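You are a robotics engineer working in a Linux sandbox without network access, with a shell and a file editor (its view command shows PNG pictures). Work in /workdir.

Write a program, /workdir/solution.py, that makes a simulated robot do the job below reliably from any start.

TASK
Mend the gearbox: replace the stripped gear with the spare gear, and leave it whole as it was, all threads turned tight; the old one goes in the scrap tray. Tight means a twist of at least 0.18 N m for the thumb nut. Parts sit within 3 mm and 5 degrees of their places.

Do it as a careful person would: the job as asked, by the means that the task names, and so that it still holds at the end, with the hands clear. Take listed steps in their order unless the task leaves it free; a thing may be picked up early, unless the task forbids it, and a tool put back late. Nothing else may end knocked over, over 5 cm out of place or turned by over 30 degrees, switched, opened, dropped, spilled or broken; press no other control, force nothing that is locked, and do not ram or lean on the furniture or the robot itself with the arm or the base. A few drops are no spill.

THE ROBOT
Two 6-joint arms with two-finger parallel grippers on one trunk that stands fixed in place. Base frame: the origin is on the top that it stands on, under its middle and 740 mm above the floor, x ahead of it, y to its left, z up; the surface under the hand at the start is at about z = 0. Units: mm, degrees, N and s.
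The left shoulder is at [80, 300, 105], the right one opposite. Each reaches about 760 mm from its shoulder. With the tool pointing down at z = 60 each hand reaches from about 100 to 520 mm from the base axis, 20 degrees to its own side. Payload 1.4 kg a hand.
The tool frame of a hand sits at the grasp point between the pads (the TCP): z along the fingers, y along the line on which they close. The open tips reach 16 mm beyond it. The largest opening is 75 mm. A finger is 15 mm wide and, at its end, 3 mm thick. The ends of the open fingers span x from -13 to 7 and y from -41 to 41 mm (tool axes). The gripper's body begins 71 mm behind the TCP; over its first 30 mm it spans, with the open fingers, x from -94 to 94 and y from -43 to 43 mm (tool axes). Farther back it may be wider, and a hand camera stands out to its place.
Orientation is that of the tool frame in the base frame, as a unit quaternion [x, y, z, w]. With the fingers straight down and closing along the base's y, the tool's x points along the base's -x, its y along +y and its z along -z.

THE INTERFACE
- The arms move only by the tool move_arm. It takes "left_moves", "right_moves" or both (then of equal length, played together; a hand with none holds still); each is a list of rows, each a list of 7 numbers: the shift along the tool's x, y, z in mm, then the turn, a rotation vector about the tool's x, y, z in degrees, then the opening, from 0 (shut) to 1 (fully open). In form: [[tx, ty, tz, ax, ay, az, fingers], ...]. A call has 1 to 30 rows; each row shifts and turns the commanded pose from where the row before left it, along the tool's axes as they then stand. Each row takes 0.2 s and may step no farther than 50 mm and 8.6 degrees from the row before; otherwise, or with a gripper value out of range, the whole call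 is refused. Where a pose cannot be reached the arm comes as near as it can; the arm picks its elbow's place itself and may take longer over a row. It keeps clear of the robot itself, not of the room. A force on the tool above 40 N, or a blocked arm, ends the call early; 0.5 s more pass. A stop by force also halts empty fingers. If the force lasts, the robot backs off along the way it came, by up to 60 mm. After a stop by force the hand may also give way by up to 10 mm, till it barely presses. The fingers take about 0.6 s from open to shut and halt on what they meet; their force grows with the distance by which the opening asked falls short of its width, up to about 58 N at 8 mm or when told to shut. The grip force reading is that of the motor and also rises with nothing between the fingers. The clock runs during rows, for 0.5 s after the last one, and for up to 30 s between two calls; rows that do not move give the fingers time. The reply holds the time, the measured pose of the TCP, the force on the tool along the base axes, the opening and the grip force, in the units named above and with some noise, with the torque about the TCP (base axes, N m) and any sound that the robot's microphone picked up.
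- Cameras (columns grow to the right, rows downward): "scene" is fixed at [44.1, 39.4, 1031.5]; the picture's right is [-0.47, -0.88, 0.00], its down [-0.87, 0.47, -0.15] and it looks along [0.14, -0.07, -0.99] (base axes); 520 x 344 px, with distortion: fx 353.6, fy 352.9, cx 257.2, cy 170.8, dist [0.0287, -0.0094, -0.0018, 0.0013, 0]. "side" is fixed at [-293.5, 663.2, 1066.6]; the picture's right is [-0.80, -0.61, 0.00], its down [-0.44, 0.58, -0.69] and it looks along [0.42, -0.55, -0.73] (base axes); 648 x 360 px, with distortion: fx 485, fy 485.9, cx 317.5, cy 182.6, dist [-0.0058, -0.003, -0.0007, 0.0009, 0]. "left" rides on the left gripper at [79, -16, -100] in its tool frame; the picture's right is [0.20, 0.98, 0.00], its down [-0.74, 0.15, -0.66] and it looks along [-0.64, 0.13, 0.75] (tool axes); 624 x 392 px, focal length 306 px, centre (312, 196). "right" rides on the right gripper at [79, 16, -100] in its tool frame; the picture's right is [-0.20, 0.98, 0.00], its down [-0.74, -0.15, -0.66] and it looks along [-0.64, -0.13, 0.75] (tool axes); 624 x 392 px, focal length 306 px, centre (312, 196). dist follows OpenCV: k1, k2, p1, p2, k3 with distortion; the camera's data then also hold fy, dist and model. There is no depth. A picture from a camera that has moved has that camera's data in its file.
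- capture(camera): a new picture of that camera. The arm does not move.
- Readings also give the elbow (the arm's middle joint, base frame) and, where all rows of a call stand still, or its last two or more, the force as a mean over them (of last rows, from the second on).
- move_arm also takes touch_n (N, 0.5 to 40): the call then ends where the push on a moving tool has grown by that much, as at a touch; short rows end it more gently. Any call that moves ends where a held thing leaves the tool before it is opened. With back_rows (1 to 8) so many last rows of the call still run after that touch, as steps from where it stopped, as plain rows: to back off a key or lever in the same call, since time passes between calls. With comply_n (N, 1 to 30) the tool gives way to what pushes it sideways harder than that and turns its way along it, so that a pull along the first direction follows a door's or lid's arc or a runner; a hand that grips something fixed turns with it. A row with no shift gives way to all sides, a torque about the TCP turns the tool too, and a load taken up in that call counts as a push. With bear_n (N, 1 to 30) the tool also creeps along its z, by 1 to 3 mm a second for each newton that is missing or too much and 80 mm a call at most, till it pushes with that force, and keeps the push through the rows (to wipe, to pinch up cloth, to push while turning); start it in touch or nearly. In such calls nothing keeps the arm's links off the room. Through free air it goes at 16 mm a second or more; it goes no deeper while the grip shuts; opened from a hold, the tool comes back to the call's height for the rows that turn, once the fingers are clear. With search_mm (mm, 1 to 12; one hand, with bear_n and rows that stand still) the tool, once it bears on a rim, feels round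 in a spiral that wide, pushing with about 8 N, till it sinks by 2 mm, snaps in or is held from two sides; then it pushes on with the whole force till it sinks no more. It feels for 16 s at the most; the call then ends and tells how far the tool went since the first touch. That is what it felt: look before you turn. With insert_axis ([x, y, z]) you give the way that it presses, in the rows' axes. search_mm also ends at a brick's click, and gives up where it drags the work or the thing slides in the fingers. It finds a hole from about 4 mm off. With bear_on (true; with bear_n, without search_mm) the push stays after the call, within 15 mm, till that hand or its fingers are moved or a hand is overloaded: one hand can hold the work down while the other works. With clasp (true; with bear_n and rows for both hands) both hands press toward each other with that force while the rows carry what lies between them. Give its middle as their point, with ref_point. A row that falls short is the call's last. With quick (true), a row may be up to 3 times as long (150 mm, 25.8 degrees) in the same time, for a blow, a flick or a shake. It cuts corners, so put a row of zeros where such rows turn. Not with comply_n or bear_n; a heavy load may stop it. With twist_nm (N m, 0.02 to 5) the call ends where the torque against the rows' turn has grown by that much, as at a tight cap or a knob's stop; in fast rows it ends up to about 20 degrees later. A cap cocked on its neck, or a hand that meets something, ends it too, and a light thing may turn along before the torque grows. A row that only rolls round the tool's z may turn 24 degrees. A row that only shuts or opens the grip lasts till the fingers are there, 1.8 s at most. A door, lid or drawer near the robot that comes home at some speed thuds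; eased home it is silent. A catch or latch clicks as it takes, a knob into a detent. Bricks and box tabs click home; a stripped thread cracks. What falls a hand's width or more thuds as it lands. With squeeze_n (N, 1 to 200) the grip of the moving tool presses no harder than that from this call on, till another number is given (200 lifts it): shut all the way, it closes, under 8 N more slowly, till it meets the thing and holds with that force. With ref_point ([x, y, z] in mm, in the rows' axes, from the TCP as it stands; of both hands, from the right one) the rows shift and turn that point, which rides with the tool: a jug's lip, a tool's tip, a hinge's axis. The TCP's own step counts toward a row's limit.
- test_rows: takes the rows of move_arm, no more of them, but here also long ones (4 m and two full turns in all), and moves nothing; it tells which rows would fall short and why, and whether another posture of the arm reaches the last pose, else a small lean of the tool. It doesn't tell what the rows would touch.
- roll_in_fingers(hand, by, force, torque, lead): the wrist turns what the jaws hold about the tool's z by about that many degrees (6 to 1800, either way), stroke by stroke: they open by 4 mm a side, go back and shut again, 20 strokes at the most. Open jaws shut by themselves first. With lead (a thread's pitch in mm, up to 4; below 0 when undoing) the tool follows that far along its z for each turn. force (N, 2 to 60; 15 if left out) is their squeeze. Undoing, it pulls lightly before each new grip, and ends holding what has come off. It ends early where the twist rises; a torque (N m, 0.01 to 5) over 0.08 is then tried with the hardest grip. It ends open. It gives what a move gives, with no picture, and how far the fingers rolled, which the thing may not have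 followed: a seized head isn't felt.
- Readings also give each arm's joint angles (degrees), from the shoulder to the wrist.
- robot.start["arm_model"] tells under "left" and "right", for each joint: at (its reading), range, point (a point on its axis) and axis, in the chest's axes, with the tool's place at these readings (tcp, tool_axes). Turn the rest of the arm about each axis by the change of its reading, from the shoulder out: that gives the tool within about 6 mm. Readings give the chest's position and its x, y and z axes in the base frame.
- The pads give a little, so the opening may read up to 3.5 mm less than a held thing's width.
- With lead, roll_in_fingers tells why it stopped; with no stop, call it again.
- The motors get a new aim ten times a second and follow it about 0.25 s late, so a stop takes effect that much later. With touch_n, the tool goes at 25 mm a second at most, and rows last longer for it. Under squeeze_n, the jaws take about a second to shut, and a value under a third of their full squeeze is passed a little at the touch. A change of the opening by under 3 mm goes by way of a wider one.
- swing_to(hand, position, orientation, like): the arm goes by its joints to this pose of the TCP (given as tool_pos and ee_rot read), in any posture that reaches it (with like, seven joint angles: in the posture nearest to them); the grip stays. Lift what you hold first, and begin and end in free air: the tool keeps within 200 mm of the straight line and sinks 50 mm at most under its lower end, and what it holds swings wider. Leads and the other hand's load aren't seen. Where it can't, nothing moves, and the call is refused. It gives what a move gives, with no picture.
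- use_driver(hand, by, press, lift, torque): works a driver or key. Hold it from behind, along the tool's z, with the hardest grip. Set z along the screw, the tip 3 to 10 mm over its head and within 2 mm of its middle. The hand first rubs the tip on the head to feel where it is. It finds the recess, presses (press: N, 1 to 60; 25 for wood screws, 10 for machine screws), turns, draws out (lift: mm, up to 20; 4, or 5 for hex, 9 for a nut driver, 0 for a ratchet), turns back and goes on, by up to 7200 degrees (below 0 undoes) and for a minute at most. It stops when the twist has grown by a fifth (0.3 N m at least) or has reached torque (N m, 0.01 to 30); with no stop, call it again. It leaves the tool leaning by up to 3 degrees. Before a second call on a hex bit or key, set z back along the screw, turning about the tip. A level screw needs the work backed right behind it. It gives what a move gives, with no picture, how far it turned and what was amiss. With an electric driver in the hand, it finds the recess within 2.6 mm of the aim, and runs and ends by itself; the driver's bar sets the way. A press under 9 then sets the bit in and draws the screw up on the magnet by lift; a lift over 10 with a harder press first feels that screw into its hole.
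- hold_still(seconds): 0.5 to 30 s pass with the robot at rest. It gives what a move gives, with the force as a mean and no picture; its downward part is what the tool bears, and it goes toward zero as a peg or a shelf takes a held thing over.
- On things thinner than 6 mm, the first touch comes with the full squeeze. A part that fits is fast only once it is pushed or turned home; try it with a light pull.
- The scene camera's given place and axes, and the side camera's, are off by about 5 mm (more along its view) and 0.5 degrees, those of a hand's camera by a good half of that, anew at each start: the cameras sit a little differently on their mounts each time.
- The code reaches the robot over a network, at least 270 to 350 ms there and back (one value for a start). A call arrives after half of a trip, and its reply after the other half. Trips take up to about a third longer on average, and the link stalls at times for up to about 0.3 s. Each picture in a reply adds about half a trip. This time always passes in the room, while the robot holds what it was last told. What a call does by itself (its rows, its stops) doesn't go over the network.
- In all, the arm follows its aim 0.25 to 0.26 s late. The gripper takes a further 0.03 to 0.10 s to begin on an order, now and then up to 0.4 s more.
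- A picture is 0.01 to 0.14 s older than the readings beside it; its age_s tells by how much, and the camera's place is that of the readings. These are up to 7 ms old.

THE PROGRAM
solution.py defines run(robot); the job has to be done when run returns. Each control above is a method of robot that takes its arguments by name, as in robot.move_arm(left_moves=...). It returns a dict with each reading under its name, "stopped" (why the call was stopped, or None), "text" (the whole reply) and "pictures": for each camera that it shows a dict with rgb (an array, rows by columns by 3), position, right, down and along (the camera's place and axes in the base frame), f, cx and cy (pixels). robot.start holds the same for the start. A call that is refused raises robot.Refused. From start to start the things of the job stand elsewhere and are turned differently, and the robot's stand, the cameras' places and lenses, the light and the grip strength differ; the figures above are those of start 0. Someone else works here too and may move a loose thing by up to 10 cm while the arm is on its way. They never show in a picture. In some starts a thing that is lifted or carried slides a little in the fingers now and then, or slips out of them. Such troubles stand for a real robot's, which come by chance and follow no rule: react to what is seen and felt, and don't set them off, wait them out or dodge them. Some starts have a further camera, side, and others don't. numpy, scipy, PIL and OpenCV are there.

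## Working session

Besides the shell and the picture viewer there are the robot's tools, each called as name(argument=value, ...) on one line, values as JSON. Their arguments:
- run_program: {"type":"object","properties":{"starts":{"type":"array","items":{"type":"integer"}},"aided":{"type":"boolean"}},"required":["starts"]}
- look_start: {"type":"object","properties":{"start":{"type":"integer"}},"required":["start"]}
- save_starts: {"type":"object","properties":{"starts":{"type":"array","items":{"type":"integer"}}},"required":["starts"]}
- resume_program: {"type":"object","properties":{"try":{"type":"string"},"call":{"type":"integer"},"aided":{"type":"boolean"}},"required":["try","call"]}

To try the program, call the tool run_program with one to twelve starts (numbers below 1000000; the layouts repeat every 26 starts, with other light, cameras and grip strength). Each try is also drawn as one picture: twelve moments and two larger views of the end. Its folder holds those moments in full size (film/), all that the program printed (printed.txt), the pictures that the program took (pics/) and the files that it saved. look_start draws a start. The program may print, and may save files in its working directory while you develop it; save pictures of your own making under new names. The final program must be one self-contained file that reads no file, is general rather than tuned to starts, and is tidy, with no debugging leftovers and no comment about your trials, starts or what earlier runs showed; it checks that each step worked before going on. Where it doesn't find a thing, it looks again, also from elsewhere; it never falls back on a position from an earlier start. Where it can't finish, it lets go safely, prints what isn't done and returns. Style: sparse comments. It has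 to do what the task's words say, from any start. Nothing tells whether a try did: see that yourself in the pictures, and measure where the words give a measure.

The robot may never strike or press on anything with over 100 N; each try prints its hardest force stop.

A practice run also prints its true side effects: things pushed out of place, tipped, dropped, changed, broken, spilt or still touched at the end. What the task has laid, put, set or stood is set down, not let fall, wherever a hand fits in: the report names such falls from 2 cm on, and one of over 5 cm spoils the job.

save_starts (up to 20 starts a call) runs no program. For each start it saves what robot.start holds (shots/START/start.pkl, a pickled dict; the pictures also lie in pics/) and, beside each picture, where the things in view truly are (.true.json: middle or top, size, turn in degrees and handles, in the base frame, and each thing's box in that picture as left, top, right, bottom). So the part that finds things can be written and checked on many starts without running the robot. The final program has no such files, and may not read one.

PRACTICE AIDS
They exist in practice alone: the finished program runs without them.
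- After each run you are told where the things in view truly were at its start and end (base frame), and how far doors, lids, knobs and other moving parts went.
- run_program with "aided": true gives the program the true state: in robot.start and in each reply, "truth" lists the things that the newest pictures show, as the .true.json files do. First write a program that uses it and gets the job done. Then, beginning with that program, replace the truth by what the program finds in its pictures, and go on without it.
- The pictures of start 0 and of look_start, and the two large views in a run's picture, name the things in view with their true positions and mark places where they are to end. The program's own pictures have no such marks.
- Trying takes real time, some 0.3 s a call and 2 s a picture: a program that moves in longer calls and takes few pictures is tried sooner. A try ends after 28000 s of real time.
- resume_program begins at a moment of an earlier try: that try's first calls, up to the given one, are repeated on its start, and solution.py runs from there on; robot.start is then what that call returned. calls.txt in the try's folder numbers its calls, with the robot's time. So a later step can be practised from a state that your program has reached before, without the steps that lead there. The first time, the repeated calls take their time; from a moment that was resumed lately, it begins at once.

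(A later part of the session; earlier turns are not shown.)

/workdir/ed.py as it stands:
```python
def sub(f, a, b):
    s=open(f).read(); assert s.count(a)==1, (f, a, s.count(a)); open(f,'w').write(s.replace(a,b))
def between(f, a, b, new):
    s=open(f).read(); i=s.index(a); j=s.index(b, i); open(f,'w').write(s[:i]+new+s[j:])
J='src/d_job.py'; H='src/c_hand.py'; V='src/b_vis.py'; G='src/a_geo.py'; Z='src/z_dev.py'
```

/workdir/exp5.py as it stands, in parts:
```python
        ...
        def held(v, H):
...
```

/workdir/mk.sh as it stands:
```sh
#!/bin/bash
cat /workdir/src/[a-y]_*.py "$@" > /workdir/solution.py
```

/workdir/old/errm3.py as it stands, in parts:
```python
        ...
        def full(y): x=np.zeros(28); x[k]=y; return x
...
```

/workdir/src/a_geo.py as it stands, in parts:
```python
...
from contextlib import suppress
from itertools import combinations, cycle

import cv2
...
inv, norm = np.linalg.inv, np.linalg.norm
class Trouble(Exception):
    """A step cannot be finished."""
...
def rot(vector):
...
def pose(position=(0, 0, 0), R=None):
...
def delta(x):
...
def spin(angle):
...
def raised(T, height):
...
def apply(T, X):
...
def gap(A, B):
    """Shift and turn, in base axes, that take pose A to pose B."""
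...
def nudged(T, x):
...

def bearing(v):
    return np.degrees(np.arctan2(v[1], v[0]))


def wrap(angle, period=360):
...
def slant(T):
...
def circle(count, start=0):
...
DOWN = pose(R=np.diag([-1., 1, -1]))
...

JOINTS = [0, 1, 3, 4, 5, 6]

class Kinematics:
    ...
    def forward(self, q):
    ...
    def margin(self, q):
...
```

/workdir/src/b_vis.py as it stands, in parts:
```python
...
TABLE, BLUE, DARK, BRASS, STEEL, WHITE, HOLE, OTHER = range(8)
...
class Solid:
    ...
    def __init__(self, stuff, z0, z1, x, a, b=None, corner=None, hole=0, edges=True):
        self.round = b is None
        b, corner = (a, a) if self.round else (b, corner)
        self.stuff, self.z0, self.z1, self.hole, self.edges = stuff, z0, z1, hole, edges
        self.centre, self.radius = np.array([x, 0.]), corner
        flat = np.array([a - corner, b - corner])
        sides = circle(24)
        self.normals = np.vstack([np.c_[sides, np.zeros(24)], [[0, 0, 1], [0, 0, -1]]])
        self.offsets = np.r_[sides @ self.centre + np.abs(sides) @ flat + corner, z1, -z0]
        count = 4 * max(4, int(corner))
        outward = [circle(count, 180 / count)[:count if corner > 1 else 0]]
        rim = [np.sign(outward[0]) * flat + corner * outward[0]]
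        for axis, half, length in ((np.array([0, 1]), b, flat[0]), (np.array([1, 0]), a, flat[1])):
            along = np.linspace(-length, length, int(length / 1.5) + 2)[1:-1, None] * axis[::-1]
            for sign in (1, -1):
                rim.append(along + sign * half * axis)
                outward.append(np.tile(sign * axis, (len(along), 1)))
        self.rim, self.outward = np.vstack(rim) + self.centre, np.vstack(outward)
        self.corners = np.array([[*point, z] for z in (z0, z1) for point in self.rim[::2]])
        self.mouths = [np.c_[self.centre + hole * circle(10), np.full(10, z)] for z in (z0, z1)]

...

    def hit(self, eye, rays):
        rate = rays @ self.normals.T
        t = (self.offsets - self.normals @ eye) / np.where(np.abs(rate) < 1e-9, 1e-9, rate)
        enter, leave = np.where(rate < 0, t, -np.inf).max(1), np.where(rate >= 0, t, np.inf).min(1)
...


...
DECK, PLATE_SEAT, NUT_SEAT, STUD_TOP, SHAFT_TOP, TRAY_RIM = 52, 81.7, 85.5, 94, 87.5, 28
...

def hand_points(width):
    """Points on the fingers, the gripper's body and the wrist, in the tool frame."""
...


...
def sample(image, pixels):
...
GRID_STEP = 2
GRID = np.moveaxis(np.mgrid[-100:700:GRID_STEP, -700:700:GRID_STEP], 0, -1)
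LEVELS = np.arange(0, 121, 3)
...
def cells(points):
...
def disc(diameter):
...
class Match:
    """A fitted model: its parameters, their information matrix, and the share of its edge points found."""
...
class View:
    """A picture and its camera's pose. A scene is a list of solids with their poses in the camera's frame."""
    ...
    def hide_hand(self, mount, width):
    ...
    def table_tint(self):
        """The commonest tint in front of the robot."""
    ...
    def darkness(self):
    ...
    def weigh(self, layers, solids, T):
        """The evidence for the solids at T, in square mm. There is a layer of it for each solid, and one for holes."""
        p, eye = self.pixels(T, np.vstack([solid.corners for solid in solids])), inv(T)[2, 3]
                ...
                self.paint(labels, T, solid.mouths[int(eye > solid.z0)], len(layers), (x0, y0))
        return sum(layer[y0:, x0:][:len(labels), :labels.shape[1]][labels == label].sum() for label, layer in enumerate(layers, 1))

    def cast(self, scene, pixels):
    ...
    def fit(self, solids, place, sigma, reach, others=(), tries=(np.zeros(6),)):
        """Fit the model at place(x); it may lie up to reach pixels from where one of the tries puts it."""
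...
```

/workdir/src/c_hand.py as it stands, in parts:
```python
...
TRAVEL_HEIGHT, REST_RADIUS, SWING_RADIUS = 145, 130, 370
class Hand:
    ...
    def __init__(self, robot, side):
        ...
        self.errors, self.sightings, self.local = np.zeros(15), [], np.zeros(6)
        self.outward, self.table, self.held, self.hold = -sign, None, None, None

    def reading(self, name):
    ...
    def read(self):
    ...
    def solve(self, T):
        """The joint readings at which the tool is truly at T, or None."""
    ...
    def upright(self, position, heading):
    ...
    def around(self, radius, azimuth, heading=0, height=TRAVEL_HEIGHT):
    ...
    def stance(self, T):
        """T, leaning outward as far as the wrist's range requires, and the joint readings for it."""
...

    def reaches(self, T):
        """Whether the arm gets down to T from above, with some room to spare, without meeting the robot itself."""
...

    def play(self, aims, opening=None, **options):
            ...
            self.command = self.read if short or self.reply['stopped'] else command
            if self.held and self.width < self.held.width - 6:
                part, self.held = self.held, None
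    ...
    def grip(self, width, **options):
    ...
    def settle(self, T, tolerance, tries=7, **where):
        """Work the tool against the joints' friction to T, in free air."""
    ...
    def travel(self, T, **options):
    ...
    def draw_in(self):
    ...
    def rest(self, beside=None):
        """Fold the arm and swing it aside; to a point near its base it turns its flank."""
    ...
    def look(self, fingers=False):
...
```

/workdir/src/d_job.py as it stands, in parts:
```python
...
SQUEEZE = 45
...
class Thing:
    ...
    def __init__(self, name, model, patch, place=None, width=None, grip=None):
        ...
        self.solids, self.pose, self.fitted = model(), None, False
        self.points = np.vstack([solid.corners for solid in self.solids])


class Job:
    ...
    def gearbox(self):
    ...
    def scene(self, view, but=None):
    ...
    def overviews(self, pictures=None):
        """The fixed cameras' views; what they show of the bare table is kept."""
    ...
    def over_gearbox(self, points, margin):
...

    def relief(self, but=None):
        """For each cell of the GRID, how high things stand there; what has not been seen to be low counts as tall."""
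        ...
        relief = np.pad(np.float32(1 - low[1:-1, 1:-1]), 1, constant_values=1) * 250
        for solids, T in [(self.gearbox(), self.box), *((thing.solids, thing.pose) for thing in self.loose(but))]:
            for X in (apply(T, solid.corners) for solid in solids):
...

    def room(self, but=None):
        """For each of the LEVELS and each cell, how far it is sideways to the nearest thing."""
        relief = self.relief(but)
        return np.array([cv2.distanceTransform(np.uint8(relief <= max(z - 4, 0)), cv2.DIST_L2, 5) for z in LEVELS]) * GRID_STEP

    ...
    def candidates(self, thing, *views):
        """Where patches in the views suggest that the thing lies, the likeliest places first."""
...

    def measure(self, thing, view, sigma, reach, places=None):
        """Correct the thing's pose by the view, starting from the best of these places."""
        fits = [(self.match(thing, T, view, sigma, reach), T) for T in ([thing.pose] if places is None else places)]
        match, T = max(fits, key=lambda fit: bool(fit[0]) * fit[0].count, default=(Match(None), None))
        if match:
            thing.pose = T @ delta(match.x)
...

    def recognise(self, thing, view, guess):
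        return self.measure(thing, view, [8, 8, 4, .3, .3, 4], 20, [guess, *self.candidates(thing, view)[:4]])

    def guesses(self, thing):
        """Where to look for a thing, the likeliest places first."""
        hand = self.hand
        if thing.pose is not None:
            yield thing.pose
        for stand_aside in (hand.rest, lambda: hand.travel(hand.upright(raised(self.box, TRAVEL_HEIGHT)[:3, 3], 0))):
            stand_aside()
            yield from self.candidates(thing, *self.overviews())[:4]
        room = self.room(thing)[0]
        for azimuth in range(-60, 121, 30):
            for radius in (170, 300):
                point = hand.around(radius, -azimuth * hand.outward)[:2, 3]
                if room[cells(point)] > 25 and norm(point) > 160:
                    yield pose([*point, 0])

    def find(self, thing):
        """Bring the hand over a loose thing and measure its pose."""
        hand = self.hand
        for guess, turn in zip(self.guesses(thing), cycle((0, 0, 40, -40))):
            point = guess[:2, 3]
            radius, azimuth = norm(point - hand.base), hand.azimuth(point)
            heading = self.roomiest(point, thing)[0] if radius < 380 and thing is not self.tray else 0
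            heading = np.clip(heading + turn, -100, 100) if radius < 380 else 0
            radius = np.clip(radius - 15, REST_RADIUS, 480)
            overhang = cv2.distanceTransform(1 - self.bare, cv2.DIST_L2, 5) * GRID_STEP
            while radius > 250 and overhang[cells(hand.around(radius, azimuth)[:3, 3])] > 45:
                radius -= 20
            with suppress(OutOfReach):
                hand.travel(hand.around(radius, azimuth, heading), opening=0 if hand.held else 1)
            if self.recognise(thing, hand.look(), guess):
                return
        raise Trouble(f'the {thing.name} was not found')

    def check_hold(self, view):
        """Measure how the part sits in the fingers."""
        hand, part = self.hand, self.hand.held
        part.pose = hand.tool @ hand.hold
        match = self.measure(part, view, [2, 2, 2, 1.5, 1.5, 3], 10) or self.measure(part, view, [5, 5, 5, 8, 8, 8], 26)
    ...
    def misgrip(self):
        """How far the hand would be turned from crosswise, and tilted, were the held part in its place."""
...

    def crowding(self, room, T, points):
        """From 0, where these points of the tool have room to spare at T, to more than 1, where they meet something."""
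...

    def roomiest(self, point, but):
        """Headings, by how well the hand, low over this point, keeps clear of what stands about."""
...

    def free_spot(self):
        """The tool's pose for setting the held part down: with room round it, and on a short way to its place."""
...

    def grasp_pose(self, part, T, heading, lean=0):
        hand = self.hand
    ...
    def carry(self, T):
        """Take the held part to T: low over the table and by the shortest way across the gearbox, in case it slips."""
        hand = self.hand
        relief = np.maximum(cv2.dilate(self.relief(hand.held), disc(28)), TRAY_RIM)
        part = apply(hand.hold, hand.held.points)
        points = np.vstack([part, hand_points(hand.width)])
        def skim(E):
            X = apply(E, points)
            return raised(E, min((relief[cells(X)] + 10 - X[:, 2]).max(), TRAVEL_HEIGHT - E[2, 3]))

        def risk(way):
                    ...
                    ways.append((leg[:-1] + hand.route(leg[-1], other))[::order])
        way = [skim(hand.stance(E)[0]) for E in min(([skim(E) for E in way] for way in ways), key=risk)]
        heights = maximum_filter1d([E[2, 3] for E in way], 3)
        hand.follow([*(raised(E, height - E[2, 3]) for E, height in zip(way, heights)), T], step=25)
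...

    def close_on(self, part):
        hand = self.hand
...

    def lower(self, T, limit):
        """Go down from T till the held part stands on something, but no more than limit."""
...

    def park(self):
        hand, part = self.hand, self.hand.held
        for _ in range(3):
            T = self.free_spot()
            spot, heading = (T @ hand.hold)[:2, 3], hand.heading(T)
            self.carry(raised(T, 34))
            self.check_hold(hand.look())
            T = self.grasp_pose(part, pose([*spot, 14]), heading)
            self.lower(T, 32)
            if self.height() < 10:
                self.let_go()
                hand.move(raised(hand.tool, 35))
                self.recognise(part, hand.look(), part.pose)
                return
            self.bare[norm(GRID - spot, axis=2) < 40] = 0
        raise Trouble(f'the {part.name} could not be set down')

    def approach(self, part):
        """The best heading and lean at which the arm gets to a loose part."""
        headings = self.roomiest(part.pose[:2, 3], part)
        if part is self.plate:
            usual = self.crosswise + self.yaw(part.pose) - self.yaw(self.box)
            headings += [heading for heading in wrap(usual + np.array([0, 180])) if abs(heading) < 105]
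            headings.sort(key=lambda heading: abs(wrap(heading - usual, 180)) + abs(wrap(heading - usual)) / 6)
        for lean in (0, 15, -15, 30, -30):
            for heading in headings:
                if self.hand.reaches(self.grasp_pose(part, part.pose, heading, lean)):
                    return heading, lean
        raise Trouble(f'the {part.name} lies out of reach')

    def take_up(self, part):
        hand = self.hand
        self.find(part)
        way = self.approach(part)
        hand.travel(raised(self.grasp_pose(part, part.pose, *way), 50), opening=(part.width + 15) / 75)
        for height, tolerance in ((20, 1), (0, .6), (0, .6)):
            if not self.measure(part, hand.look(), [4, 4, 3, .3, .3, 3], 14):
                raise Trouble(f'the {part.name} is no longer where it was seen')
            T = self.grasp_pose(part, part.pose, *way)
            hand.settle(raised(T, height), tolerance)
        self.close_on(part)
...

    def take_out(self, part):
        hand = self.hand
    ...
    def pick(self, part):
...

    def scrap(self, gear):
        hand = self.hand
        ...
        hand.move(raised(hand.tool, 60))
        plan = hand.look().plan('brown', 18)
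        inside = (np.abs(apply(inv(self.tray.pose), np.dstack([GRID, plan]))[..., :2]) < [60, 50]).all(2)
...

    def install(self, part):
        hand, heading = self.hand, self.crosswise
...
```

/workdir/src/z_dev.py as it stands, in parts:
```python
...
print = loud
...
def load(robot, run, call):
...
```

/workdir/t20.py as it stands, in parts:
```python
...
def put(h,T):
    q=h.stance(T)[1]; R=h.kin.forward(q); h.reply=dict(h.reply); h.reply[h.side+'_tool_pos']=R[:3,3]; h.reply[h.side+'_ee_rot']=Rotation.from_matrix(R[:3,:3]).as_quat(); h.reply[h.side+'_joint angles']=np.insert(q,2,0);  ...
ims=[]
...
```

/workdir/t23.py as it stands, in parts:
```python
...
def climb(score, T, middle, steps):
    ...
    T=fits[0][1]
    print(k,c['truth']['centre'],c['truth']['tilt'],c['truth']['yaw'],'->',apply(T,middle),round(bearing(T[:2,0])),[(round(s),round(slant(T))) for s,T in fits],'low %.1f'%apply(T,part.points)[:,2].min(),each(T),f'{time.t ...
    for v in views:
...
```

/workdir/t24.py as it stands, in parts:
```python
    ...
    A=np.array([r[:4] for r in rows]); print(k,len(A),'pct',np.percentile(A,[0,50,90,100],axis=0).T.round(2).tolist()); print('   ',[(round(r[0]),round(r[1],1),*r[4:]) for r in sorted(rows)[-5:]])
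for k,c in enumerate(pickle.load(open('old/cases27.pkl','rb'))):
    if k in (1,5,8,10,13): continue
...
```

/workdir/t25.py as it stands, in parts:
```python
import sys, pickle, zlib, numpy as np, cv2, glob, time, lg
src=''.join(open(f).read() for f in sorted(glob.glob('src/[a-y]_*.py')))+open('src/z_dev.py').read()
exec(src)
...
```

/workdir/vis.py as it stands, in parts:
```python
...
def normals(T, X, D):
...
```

View /workdir/v/a.png

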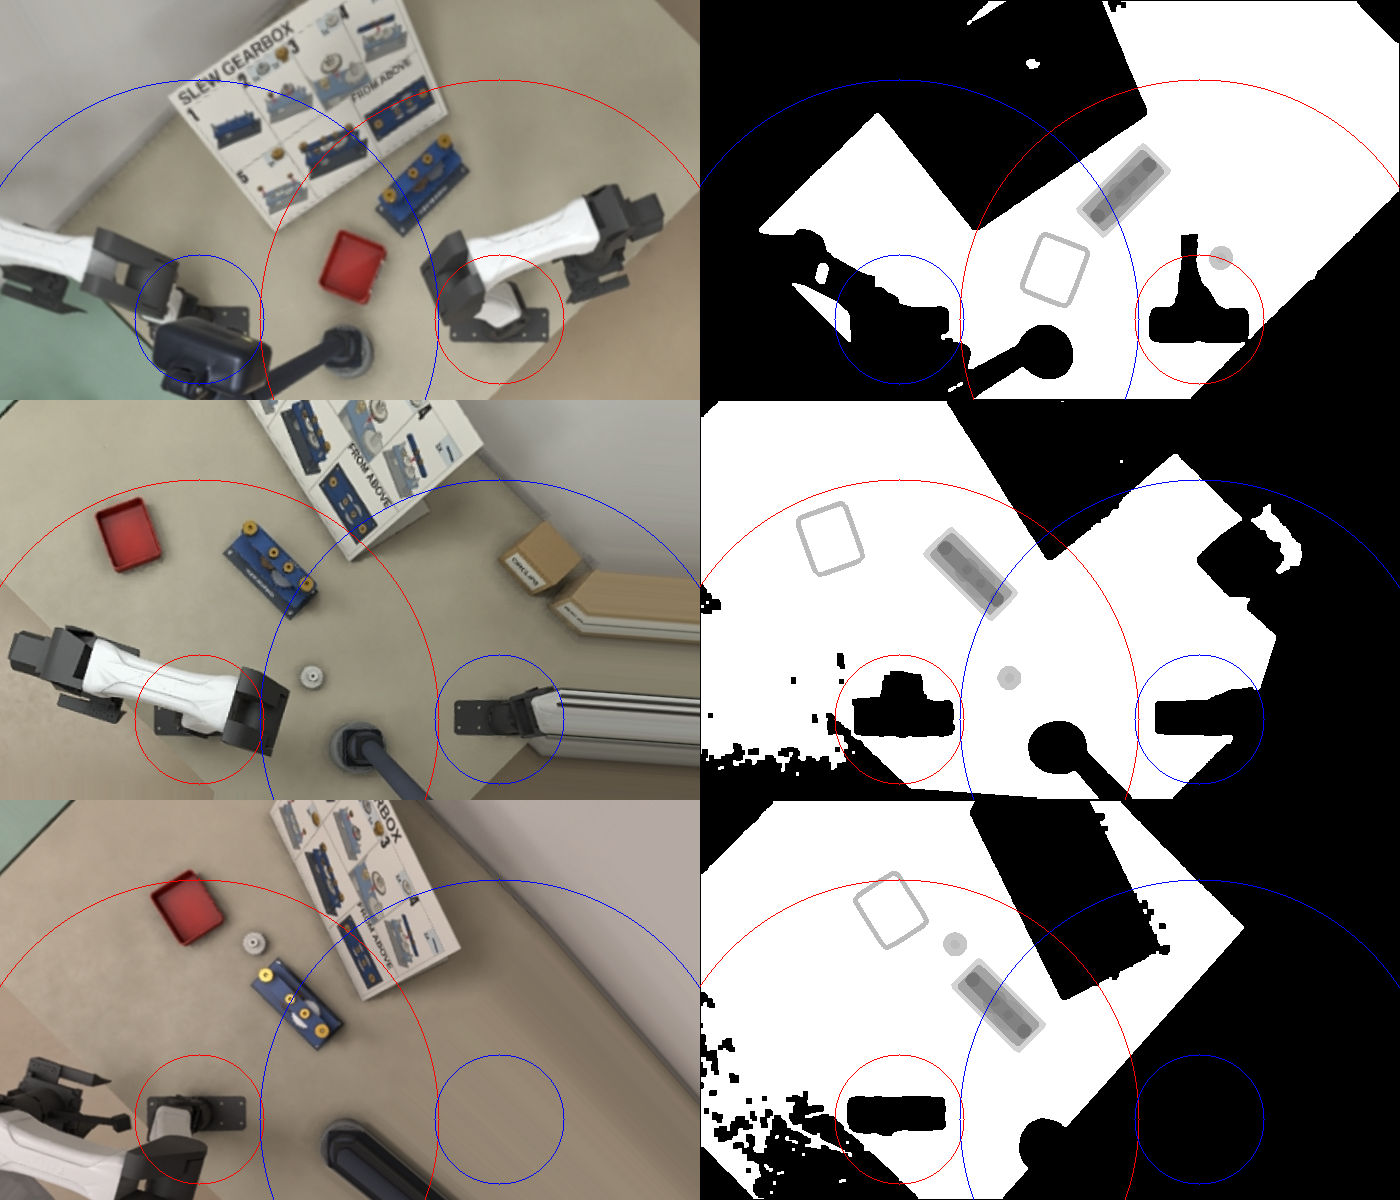

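```bash
cd /workdir; cat > e9.py <<'EOF'
from ed import *
sub(G, '''from itertools import combinations, cycle
''', '''from functools import lru_cache
from itertools import combinations, cycle, islice, product
''')
sub(G, '''def bearing(v):''', '''def swivel(A, B):
    """Poses from A on that lead to B in small turns."""
    way = gap(A, B)
    return [nudged(A, share * way) for share in np.linspace(0, 1, int(norm(way[3:]) / 12), endpoint=False)]


def bearing(v):''')
sub(G, '''JOINTS = [0''', '''def climb(score, T, moves):
    """Improve the pose by these moves and their opposites. Returns the best score and its pose."""
    best, moves = score(T), [*moves, *map(inv, moves)]
    for _ in range(4):
        before = best
        for move in moves:
            value = score(T @ move)
            if value > best:
                best, T = value, T @ move
        if best == before:
            break
    return best, T


JOINTS = [0''')

sub(V, '''        self.centre, self.radius = np.array([x, 0.]), corner
''', '''        self.centre, self.radius, self.halves = np.array([x, 0.]), corner, (a, b)
''')
sub(V, '''    def hit(self, eye, rays):''', '''    def grasps(self):
        """Frames midway between opposite faces, y across them, and the widths there."""
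        middle, (a, b) = pose([*self.centre, (self.z0 + self.z1) / 2]), self.halves
        if self.round:
            return [(middle @ spin(angle), 2 * a) for angle in range(0, 360, 15)]
        across = [(middle @ spin(angle) @ pose([x * a, 0, 0]), 2 * b) for x in (-.84, -.5, .5, .84) for angle in (0, 180)]
        return across + [(T @ pose([0, b / 2, 0], rot([angle, 0, 0])), self.z1 - self.z0) for T, _ in across for angle in (-90, 90)]

    def contains(self, points):
        return (points @ self.normals.T < self.offsets).all(1).any()

    def hit(self, eye, rays):''')
sub(V, '''def hand_points(width):''', '''PAD = np.array([.5, 0, 7])


@lru_cache
def hand_points(width):''')
sub(V, '''        """The evidence for the solids at T, in square mm. There is a layer of it for each solid, and one for holes."""''',
 '''        """The evidence for the solids at T, in square mm. There is a layer of it for each solid, and one for holes."""''')
sub(V, '''        return sum(layer[y0:, x0:][:len(labels), :labels.shape[1]][labels == label].sum() for label, layer in enumerate(layers, 1))
''', '''        total = sum(layer[y0:, x0:][:len(labels), :labels.shape[1]][labels == label].sum() for label, layer in enumerate(layers, 1))
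        return total * (apply(T, solids[0].corners)[:, 2].mean() / self.focal[0]) ** 2

    def rings(self, T, radii, z):
        """The brightness along circles round the z axis of T."""
        X = np.array([np.c_[radius * circle(84), np.full(84, z)] for radius in radii])
        return sample(self.cues[..., 1], self.pixels(inv(self.place) @ T, X))
''')

sub(H, '''        self.outward, self.table, self.held, self.hold = -sign, None, None, None
''', '''        self.outward, self.table, self.held, self.hold, self.span = -sign, None, None, None, 0
''')
sub(H, '''self.width < self.held.width - 6:''', '''self.width < self.span / 3:''')
sub(H, '''    def reaches(self, T):''', '''    def attains(self, T):
        return self.kin.margin(self.solve(T)) > 3

    def reaches(self, T):''')

sub(J, '''        self.points = np.vstack([solid.corners for solid in self.solids])
''', '''        self.points, self.middle = np.vstack([solid.corners for solid in self.solids]), self.solids[0].corners.mean(0)
        self.colours = [{BLUE: 'blue', BRASS: 'brass'}.get(solid.stuff, patch[0]) for solid in self.solids]

    def about_middle(self, x):
        return pose(self.middle) @ delta(np.array(x)) @ pose(-self.middle)
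''')
between(J, '    def relief(self', '        for solids, T in [(self.gearbox(), self.box), *((thing', '''    def relief(self, but=None, wary=False):
        """For each cell of the GRID, how high things stand there. What was not seen to be low rises steeply, or is tall."""
        low = cv2.morphologyEx(self.bare, cv2.MORPH_CLOSE, np.ones((5, 5), np.uint8)) | self.over_gearbox(GRID, 45)
        depth = cv2.distanceTransform(np.pad(1 - low[1:-1, 1:-1], 1, constant_values=1), cv2.DIST_L2, 5) * GRID_STEP
        own_base = norm(GRID - self.hand.base, axis=2) < REST_RADIUS
        relief = np.float32((depth > 0) * (250 if wary else np.where(own_base, 15, 10 + 2 * depth)))
''')
between(J, '    def room(self', '        return np.array([cv2.distanceTransform(np.uint8(relief', '''    def room(self, but=None, wary=True):
        """For each of the LEVELS and each cell, how far it is sideways to the nearest thing."""
        relief = self.relief(but, wary)
''')
between(J, '    def recognise(self', '    def check_hold(self', '''    def recognise(self, thing, view, guess):
        """Whether the thing lies flat near the guess, or elsewhere in the view; its pose is then measured."""
        level = pose(guess[:3, 3]) @ spin(bearing(guess[:2, 0]))
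        if self.measure(thing, view, [8, 8, 4, .3, .3, 4], 20, [level, *self.candidates(thing, view)[:4]], 28):
            if self.inverted(thing, view):
                thing.pose = thing.pose @ thing.about_middle([0, 0, 0, 180, 0, 0])
            return True
        return False

    def inverted(self, thing, view):
        """Whether a nut's collar shows as a ring, or a gear's pinion as teeth, where the plain top should be."""
        top = thing.points[:, 2].max()
        if thing.model is nut_model:
            return np.abs(np.diff(view.rings(thing.pose, np.arange(5.5, 10), top), axis=0)).mean() > .037
        return thing.model is gear_model and norm(np.fft.rfft(view.rings(thing.pose, (10, 11), top).mean(0))[13:16]) > 2.5

    def layers(self, part, view):
        evidence = {colour: view.evidence(colour, self.scene(view, part)) for colour in part.colours}
        return [evidence[colour] for colour in part.colours] + [2 * view.darkness()]

    def strays(self, part, *views):
        """Places, on the gearbox or on what was bare table, where the views show the part's colours and nothing known."""
        allowed, found = cv2.dilate(self.bare, disc(20)) | self.over_gearbox(GRID, 60), []
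        for view in views:
            pixels = view.pixels(inv(view.place), np.dstack([GRID, np.full(allowed.shape, 12)]))
            plan = np.uint8(sample(np.max(self.layers(part, view)[:-1], 0), pixels) > .5) & allowed
            _, _, stats, middles = cv2.connectedComponentsWithStats(cv2.morphologyEx(plan, cv2.MORPH_OPEN, disc(6)))
            found += zip(stats[1:, cv2.CC_STAT_AREA] * GRID_STEP ** 2, GRID[0, 0] + middles[1:, ::-1] * GRID_STEP)
        places = []
        for area, point in sorted(found, key=lambda blob: -blob[0]):
            if area > 4 * part.patch[3] and all(norm(point - T[:2, 3]) > 30 for T in places):
                places.append(pose([*point, 0]))
        return places

    def make_out(self, part, point):
        """Find a part that lies anyhow from its silhouettes in three views."""
        hand, views = self.hand, []
        for heading in (-80, 0, 80):
            self.hover(point, heading)
            views.append(hand.look())
        layers = [self.layers(part, view) for view in views]
        X = np.mgrid[-72:73:4, -72:73:4, 6:110:6].reshape(3, -1).T + [*point, 0]
        votes = sum(sample(cv2.blur(np.max(own[:-1], 0), (part.patch[3],) * 2), view.pixels(inv(view.place), X))
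                    for view, own in zip(views, layers))

        def score(T):
            return np.mean([view.weigh(own, part.solids, inv(view.place) @ T) for view, own in zip(views, layers)])
        tilts, moves = (0, 45, 90, 135, 180), np.diag([1, 1, 1, 4, 4, 0])[:5]
        if part is self.plate:
            tilts, moves = (0, 120, 180, -120), np.diag([3, 1, 1, 4, 1, 1])
        fits = [(0, pose(X[votes.argmax()], rot([0, 0, yaw]) @ rot([tilt, 0, 0])) @ pose(-part.middle))
                for tilt in tilts for yaw in range(0, 360, 30)]
        for step, keep in ((4, 24), (2, 12), (1, 6), (.5, 1)):
            steps = [part.about_middle(step * move) for move in moves]
            fits = sorted((climb(score, T, steps) for _, T in fits), key=lambda fit: -fit[0])[:keep]
        area, T = fits[0]
        if area < 200 or self.relief(part)[cells(apply(T, part.middle))] > 105:
            return False
        part.pose = raised(T, max(0, -apply(T, part.points)[:, 2].min()))
        return True

    def track(self, part, view):
        """Correct the part's place across the line of sight, by its silhouette."""
        layers, eye = self.layers(part, view), apply(inv(part.pose), view.place[:3, 3])
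        across = np.linalg.svd([eye - part.middle])[2][1:]
        for step in (6, 3, 1.5, .7):
            area, part.pose = climb(lambda T: view.weigh(layers, part.solids, inv(view.place) @ T), part.pose,
                                    [pose(step * way) for way in across])
        return area > 80

    def guesses(self, thing):
        """Where to look for a thing, the likeliest places first."""
        hand = self.hand
        if thing.pose is not None:
            yield thing.pose
        for stand_aside in (hand.rest, lambda: hand.travel(hand.upright(raised(self.box, TRAVEL_HEIGHT)[:3, 3], 0))):
            stand_aside()
            views = self.overviews()
            places = self.candidates(thing, *views)[:3] + ([] if thing is self.tray else self.strays(thing, *views)[:3])
            yield from (T for T in places if norm(T[:2, 3] - hand.base) < (720 if thing is self.tray else 560))
        room = self.room(thing)[0]
        for azimuth in range(-60, 121, 30):
            for radius in (170, 300):
                point = hand.around(radius, -azimuth * hand.outward)[:2, 3]
                if room[cells(point)] > 25 and norm(point) > 160:
                    yield pose([*point, 0])

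    def hover(self, point, heading):
        """Bring the open hand over the point, or as far toward it as nothing tall is in the way."""
        hand, relief = self.hand, self.relief()
        radius, azimuth = np.clip(norm(point - hand.base) - 15, REST_RADIUS, 480), hand.azimuth(point)
        blocked = [r - 20 for r in np.arange(260, radius, 10) if relief[cells(hand.around(r, azimuth)[:3, 3])] > 105]
        with suppress(OutOfReach):
            hand.travel(hand.around(min([radius, *blocked]), azimuth, heading), opening=0 if hand.held else 1)

    def find(self, thing):
        """Bring the hand over a loose thing and measure its pose. Returns whether it was seen to stand as it should."""
        hand, tried = self.hand, []
        for guess, turn in zip(self.guesses(thing), cycle((0, 0, 40, -40))):
            point, heading = guess[:2, 3], 0
            if norm(point - hand.base) < 380:
                heading = np.clip(turn + (0 if thing is self.tray else self.roomiest(point, thing)[0]), -100, 100)
            self.hover(point, heading)
            view = hand.look()
            if self.recognise(thing, view, guess):
                return slant(thing.pose) < 90
            for point in [] if thing is self.tray else [T[:2, 3] for T in self.strays(thing, view)[:2]]:
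                if norm(point - hand.base) < 540 and sum(norm(point - other) < 30 for other in tried) < 2:
                    tried.append(point)
                    if self.make_out(thing, point):
                        flat = abs(thing.pose[2, 2]) > .85 and self.recognise(thing, hand.look(), thing.pose)
                        return flat and slant(thing.pose) < 90
        raise Trouble(f'the {thing.name} was not found')

''')
sub(J, '''    def measure(self, thing, view, sigma, reach, places=None):
        """Correct the thing's pose by the view, starting from the best of these places."""
        fits = [(self.match(thing, T, view, sigma, reach), T) for T in ([thing.pose] if places is None else places)]
        match, T = max(fits, key=lambda fit: bool(fit[0]) * fit[0].count, default=(Match(None), None))
''', '''    def measure(self, thing, view, sigma, reach, places=None, least=0):
        """Correct the thing's pose by the view, starting from the best of these places."""
        fits = [(self.match(thing, T, view, sigma, reach), T) for T in ([thing.pose] if places is None else places)]
        fits = [fit for fit in fits if fit[0].count >= least]
        match, T = max(fits, key=lambda fit: bool(fit[0]) * fit[0].count, default=(Match(None), None))
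''')
sub(J, '''        level = pose(guess[:3, 3]) @ spin(bearing(guess[:2, 0]))
''', '''        level = pose(apply(guess, thing.middle)) @ spin(bearing(guess[:2, 0])) @ pose(-thing.middle)
''')
between(J, '    def crowding(self', '    def roomiest(self', '''    def clearances(self, room, T, points):
        X = apply(T, points)
        return room[(np.clip(np.searchsorted(LEVELS, X[:, 2], 'right') - 1, 0, None), *cells(X))]

    def crowding(self, room, T, points):
        """From 0, where these points of the tool have room to spare at T, to more than 1, where they meet something."""
        near = np.clip(1 - self.clearances(room, T, points) / 25, 0, 1) ** 2
        wrist = apply(T, [0, 0, -140])[:2]
        return near.max() + near.mean() + max(0, 1 - norm(wrist) / 130)

''')
between(J, '    def free_spot(self', '    def grasp_pose(self', '''    def laying(self, part, hold, width):
        """The tilt nearest to upright at which the part can be set down, and the tool's way for it in the frame of its place.

        A long part is stood on its far end and swung down; it turns between the pads."""
        tool, points = inv(hold), hand_points(width + 15)
        lean, axis = slant(tool @ DOWN), np.cross(tool[:3, 2], [0, 0, -1])
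        axis /= norm(axis) + 1e-9

        def tipped(tilt):
            R = rot(axis * tilt)
            foot = part.points[(part.points @ R[2]).argmin()]
            return pose([*foot[:2], 0] - R @ foot, R) @ tool
        tilt = next((t for t in np.arange(max(0, lean - 80), lean, 3) if apply(tipped(t), points)[:, 2].min() > -1), lean)
        way = [tipped(tilt)]
        if apply(way[0], PAD)[2] > 60:
            for share in np.linspace(.1, 1, 10):
                R = rot(axis * (tilt + share ** 2 * (lean - tilt - 15))) @ tool[:3, :3]
                way.append(pose(apply(tipped(tilt + share * (3 - tilt)), PAD), R) @ pose(-PAD))
        return tilt, way

    def free_spot(self):
        """A place for the held part with room round it, on a short way to its seat."""
        hand, part = self.hand, self.hand.held
        tilt, way = self.laying(part, hand.hold, hand.span)
        room, home, tool = self.room(part), apply(self.home(part), part.points[::4]), way[-1]
        points = apply(inv(tool), np.vstack([part.points, *(apply(E, hand_points(hand.span + 15)) for E in way[::10])]))

        def cost(T):
            shift = apply(T, part.points[::4]) - home if part is self.plate else (T - self.home(part))[:3, 3]
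            over = self.over_gearbox(home + np.linspace(0, 1, 16)[:, None, None] * shift, 12).any(1).mean()
            outward = circle(1, hand.azimuth(T[:3, 3]))[0] @ (T @ way[0])[:2, 2]
            posture = 400 * abs(outward) if tilt > 20 else abs(hand.heading(T @ tool)) / 5
            return norm(shift[..., :2], axis=-1).max() * (1 + 3 * over) + 600 * self.crowding(room, T @ tool, points) + posture

        spots = GRID[::8, ::8].reshape(-1, 2)
        spots = spots[(np.abs(norm(spots - hand.base, axis=1) - 275) < 95) & (room[0][cells(spots)] > 30)]
        spots = spots[np.argsort(norm(spots - self.home(part)[:2, 3], axis=1))[:250]]
        options = [pose([*spot, 0]) @ spin(hand.azimuth(spot) + heading + 90 - bearing(tool[:2, 1]))
                   for spot in spots for heading in range(-90, 91, 18)]
        options = (T for T in sorted(options, key=cost)[::2]
                   if self.crowding(room, T @ tool, points) < .7 and all(hand.attains(T @ E) for E in way[::5]))
        for T in islice(options, 20):
            if all(hand.reaches(T @ E) for E in way[::10]):
                return T
        raise Trouble(f'there is no room on the table for the {part.name}')

''')
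sub(J, '''        relief = np.maximum(cv2.dilate(self.relief(hand.held), disc(28)), TRAY_RIM)
''', '''        relief = np.clip(cv2.dilate(self.relief(hand.held), disc(28)), TRAY_RIM, 105)
''')
sub(J, '''            return raised(E, min((relief[cells(X)] + 10 - X[:, 2]).max(), TRAVEL_HEIGHT - E[2, 3]))
''', '''            return raised(E, (relief[cells(X)] + 10 - X[:, 2]).max())
''')
sub(J, '''        way = [skim(hand.stance(E)[0]) for E in min(([skim(E) for E in way] for way in ways), key=risk)]
''', '''        way = min(([skim(E) for E in way] for way in ways), key=risk)
        way = [skim(hand.stance(skim(E))[0]) for E in swivel(hand.tool, way[0]) + way + swivel(T, way[-1])[::-1]]
''')
between(J, '    def close_on(self', '    def lower(self', '''    def close_on(self, part, width=None):
        hand = self.hand
        hand.span = width or part.width
        hand.grip(0, squeeze_n=SQUEEZE)
        if abs(hand.width - hand.span + 1) > min(3.5, hand.span / 2):
            hand.grip(hand.span + 15)
            raise Trouble(f'no grip on the {part.name}')
        hand.held, hand.hold = part, inv(hand.tool) @ part.pose

    def let_go(self):
        hand = self.hand
        part, hand.held = hand.held, None
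        part.pose = hand.tool @ hand.hold
        hand.grip(hand.span + 15)

''')
between(J, '    def park(self', '    def take_out(self', '''    def park(self):
        hand, part = self.hand, self.hand.held
        for _ in range(3):
            place = self.free_spot()
            tilt, way = self.laying(part, hand.hold, hand.span)
            self.carry(raised(place @ way[0], 34))
            if not tilt and self.check_hold(hand.look()):
                way = self.laying(part, hand.hold, hand.span)[1]
            self.lower(raised(place @ way[0], 14), 32)
            height = hand.tool[2, 3] - way[0][2, 3]
            if height < 10:
                if way[1:]:
                    hand.move(*[raised(place @ E, height - 2) for E in way[1:]], step=12, turn=5)
                self.let_go()
                back = hand.tool @ pose([0, 0, -20])
                hand.move(back, raised(back, 15))
                if not tilt:
                    self.recognise(part, hand.look(), part.pose)
                return
            self.bare[norm(GRID - place[:2, 3], axis=2) < 40] = 0
        raise Trouble(f'the {part.name} could not be set down')

    def approach(self, part):
        """The best heading and lean at which the arm gets to a part that stands upright, or None."""
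        hand, headings = self.hand, self.roomiest(part.pose[:2, 3], part)
        room, points = self.room(part, wary=False), hand_points(part.width + 15)
        if part is self.plate:
            usual = self.crosswise + self.yaw(part.pose) - self.yaw(self.box)
            headings += [heading for heading in wrap(usual + np.array([0, 180])) if abs(heading) < 105]
            headings.sort(key=lambda heading: abs(wrap(heading - usual, 180)) + abs(wrap(heading - usual)) / 6)
        for lean, heading in product((0, 15, -15, 30, -30), headings):
            T = self.grasp_pose(part, part.pose, heading, lean)
            with suppress(OutOfReach):
                if self.clearances(room, hand.stance(T)[0], points).min() > 3 and hand.reaches(T):
                    return heading, lean
        return None

    def take_up(self, part, way):
        hand = self.hand
        hand.travel(raised(self.grasp_pose(part, part.pose, *way), 50), opening=(part.width + 15) / 75)
        for height, tolerance in ((20, 1), (0, .6), (0, .6)):
            if not self.measure(part, hand.look(), [4, 4, 3, .3, .3, 3], 14):
                raise Trouble(f'the {part.name} is no longer where it was seen')
            T = self.grasp_pose(part, part.pose, *way)
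            hand.settle(raised(T, height), tolerance)
        self.close_on(part)
        hand.move(raised(T, 25), step=8)
        self.check_hold(hand.look())

    def any_grasp(self, part):
        """For a part that lies anyhow: the tool's pose in its frame, the hold that results, and the width."""
        hand, room, options = self.hand, self.room(part, wary=False), []
        grasps = [grasp for solid in part.solids for grasp in solid.grasps()]
        for (jaws, width), roll, skew in product(grasps, range(0, 360, 10), (0, -20, 20)):
            square = part.pose @ jaws @ pose(R=rot([0, roll, 0]))
            T, wide = square @ pose(R=rot([skew, 0, 0])) @ pose(-PAD), hand_points(width + 15)
            if slant(T @ DOWN) > 55:
                continue
            lowest = apply(T, wide)[:, 2].min()
            for lift in range(max(0, int(2.5 - lowest)), 7, 3):
                tool, hold = inv(part.pose) @ raised(T, lift), inv(raised(square @ pose(-PAD), lift)) @ part.pose
                fingers = np.vstack([apply(tool, wide), apply(inv(hold), hand_points(width + 5))])
                fingers = fingers[norm(fingers - jaws[:3, 3], axis=1) < 50]
                if any(solid.contains(fingers) for solid in part.solids):
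                    continue
                if self.clearances(room, raised(T, lift), wide).min() > 2:
                    cost = max(10, self.laying(part, hold, width)[0]) + 2 * lift + abs(skew) + slant(T @ DOWN) / 8 - width / 5
                    options.append((cost + 30 * self.crowding(room, raised(T, lift), wide) + 4 * T[2, 0] ** 2 - 4 * T[2, 0], tool, hold, width))
                break
        options = (option[1:] for option in sorted(options, key=lambda option: option[0])
                   if all(hand.attains(raised(part.pose @ option[1], height)) for height in (0, 60)))
        for tool, hold, width in islice(options, 25):
            if hand.reaches(part.pose @ tool):
                return tool, hold, width
        raise Trouble(f'the {part.name} lies where the fingers do not get at it')

    def rescue(self, part):
        """Take a part that has fallen over or into a tight place, and set it down in the open, nearer to upright."""
        hand, back = self.hand, pose([0, 0, -22])
        tool, hold, width = self.any_grasp(part)
        hand.travel(raised(part.pose @ tool @ back, 110), opening=(width + 15) / 75)
        hand.move(raised(part.pose @ tool @ back, 10))
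        for _ in range(2):
            hand.settle(part.pose @ tool @ back, 1.5, 4)
            if not self.track(part, hand.look()):
                raise Trouble(f'the {part.name} is no longer where it was seen')
        hand.settle(part.pose @ tool, 1.2, 4)
        self.close_on(part, width)
        hand.hold = hand.hold @ tool @ hold
        hand.move(raised(hand.tool, 25), step=8)
        self.park()

    def fetch(self, part):
        """Take up a loose part; till it stands where it can be gripped for fitting, set it down elsewhere and start anew."""
        for _ in range(7):
            way = self.find(part) and self.approach(part)
            if not way:
                self.rescue(part)
                continue
            self.take_up(part, way)
            turn, tilt = self.misgrip()
            if part is self.old or abs(turn) < 35 and tilt < 8:
                return
            self.park()
        raise Trouble(f'there is no good grip on the {part.name}')

''')
between(J, '    def scrap(self', '        for _ in range(3):\n            self.carry(self.over_tray', '''    def in_tray(self):
        plan = self.hand.look().plan('brown', 18)
        inside = (np.abs(apply(inv(self.tray.pose), np.dstack([GRID, plan]))[..., :2]) < [60, 50]).all(2)
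        return (plan & inside).sum() * GRID_STEP ** 2 > 500

    def scrap(self, gear):
        idle = self.hands[self.hand is self.hands[0]]
        idle.rest(beside=self.tray.pose[:2, 3])
        self.find(self.tray)
        if gear.fitted or not self.in_tray():
            self.pick(gear)
            self.lay_in_tray()
        self.hand.draw_in()
        idle.rest()

    def lay_in_tray(self):
        hand = self.hand
''')
between(J, "        plan = hand.look().plan('brown', 18)", '    def install(self', '''        if not self.in_tray():
            raise Trouble('the stripped gear is not in the tray')

''')
EOF
python3 e9.py; ./mk.sh; python3 -c "import solution"
```

```text
(no output)
```

```bash
cd /workdir; cat > t26.py <<'EOF'
import sys, pickle, zlib, numpy as np, cv2, glob, time, lg
src=''.join(open(f).read() for f in sorted(glob.glob('src/[a-y]_*.py')))+open('src/z_dev.py').read()
exec(src)
def put(h,T):
    q=h.stance(T)[1]; R=h.kin.forward(q); h.reply=dict(h.reply); h.reply[h.side+'_tool_pos']=R[:3,3]; h.reply[h.side+'_ee_rot']=Rotation.from_matrix(R[:3,:3]).as_quat(); h.reply[h.side+'_joint angles']=np.insert(q,2,0); h.reply[h.side+'_width']=17
for k,c in enumerate(pickle.load(open('old/cases27.pkl','rb'))):
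    if k in (1,5,8) or len(sys.argv)>1 and str(k) not in sys.argv[1:]: continue
    st=pickle.load(open(f"runs/{c['run']}/states.pkl",'rb')); job=load(None,c['run'],max(s for s in st if s<c['call'])); h=job.hand; h.held=None
    e=c['hand'][0]
    for p,(T,f) in zip(job.things,e['parts']): p.pose,p.fitted=T,f
    part=next(p for p in job.things if p.name==c['truth']['name'] and p.pose is None)
    views=[]
    for e in c['hand']:
        v=View(lg.pic(e), e['tool']@e['mount'], e['table']); v.hide_hand(e['mount'],e['width']); views.append(v)
    fixed=[View(lg.pic(e)) for e in c['fixed']]
    for v in fixed: v.table=v.table_tint()
    print('\n',k,part.name,c['truth']['centre'],c['truth']['tilt'],'strays',[[T[:2,3].round().tolist() for T in job.strays(part,v)] for v in fixed+views[:1]])
    it=iter(views); h.look=lambda: next(it); job.hover=lambda *a: None; h.reaches=lambda T: True; W=[]; h.follow=lambda way,**k: W.append(way)
    t=time.time(); ok=job.make_out(part,job.strays(part,views[0])[0][:2,3]); print('  made out',ok,apply(part.pose,part.middle),round(slant(part.pose)),f'{time.time()-t:.1f}s')
    try:
        t=time.time(); tool,hold,width=job.any_grasp(part); T=part.pose@tool; tilt,way=job.laying(part,hold,width)
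        print(f'  grasp w {width:.0f} lean {slant(T@DOWN):.0f} cam {T[2,0]:.1f} heading {h.heading(T):.0f} q',h.solve(T),f'pad {apply(inv(hold),PAD)} -> tilt {tilt:.0f} lean {slant(way[0]@DOWN):.0f} n {len(way)} {time.time()-t:.1f}s')
        put(h,raised(T,25)); h.held,h.hold,h.span=part,hold,width
        t=time.time(); P=job.free_spot(); job.carry(raised(P@way[0],34)); print('  spot',P[:2,3],h.solve(P@way[0]),[(int(E[2,3]),int(slant(E@DOWN))) for E in W[0]],f'{time.time()-t:.1f}s')
    except Trouble as t: print('  ',t)
EOF
python3 t26.py
```

```text
 0 thumb nut [250.0, -5.0, 12.0] 87 strays [[[261.0, -7.0]], [[261.0, -7.0]], [], [[263.0, -6.0]]]
  made out True [261.48  -6.98  12.92] 84 1.6s
  grasp w 25 lean 14 cam 0.1 heading 62 q [ 69.57  21.14 106.01  44.96 101.27 -45.42] pad [0.   0.   9.55] -> tilt 46 lean 44 n 1 0.5s
  spot [  76. -108.] [ 51.33  16.75 134.97  53.24  52.71  49.95] [(57, 13), (57, 0), (57, 0), (57, 0), (57, 0), (57, 0), (57, 0), (57, 0), (57, 0), (57, 0), (57, 0), (57, 0), (57, 0), (57, 0), (57, 14), (57, 29), (56, 44), (50, 44)] 0.6s

 2 thumb nut [201.0, -101.0, 7.0] 180 strays [[[205.0, -91.0]], [[205.0, -91.0]], [[190.0, -100.0]], [[206.0, -97.0]]]
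  made out True [206.02 -96.99  12.  ] 174 1.3s
  grasp w 25 lean 40 cam 0.6 heading -101 q [ 91.94  42.21  87.76  49.75 130.11 -76.24] pad [0.   0.   9.55] -> tilt 96 lean 44 n 1 1.2s
  spot [268.  52.] [ 66.65  25.01 103.49  64.64 131.7  113.41] [(51, 40), (53, 26), (56, 13), (56, 0), (56, 0), (56, 0), (56, 0), (56, 0), (56, 0), (56, 0), (56, 0), (56, 0), (56, 0), (56, 0), (56, 0), (56, 0), (56, 0), (56, 0), (56, 0), (56, 0), (57, 0), (57, 0), (57, 14), (57, 29), (57, 44), (52, 44)] 0.6s

 3 thumb nut [365.0, 256.0, 10.0] 166 strays [[], [[362.0, 249.0]], [[362.0, 256.0]], [[364.0, 251.0]]]
  made out True [365.6  251.15   9.58] 162 1.4s
  grasp w 14 lean 37 cam 0.6 heading 131 q [-15.32   1.9  143.26  19.4   59.69 111.06] pad [ 0.8   1.65 -2.96] -> tilt 113 lean 47 n 1 0.6s
   the left arm does not reach [361. 256.  63.]

 4 spare gear [338.0, -184.0, 27.0] 112 strays [[[406.0, -391.0], [555.0, 158.0], [169.0, 401.0], [136.0, -416.0], [138.0, -333.0], [-7.0, 23.0], [649.0, -280.0], [256.0, 425.0], [59.0, -5.0], [693.0, -130.0]], [[218.0, -585.0], [551.0, 75.0], [170.0, 402.0], [354.0, -193.0], [249.0, -473.0], [-8.0, 22.0], [256.0, 426.0], [59.0, -6.0], [187.0, -373.0], [691.0, -131.0]], [[538.0, 258.0], [232.0, 181.0], [583.0, -265.0], [169.0, -478.0], [358.0, -201.0], [633.0, 240.0], [690.0, -108.0], [-13.0, 29.0], [416.0, -695.0], [309.0, -565.0]], [[462.0, -157.0], [600.0, -523.0], [348.0, -195.0]]]Traceback (most recent call last):
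  File "/workdir/t26.py", line 19, in <module>
    t=time.time(); ok=job.make_out(part,job.strays(part,views[0])[0][:2,3]); print('  made out',ok,apply(part.pose,part.middle),round(slant(part.pose)),f'{time.time()-t:.1f}s')
                                                                                                   ~~~~~^^^^^^^^^^^^^^^^^^^^^^^
  File "<string>", line 53, in apply
TypeError: 'NoneType' object is not subscriptable
```

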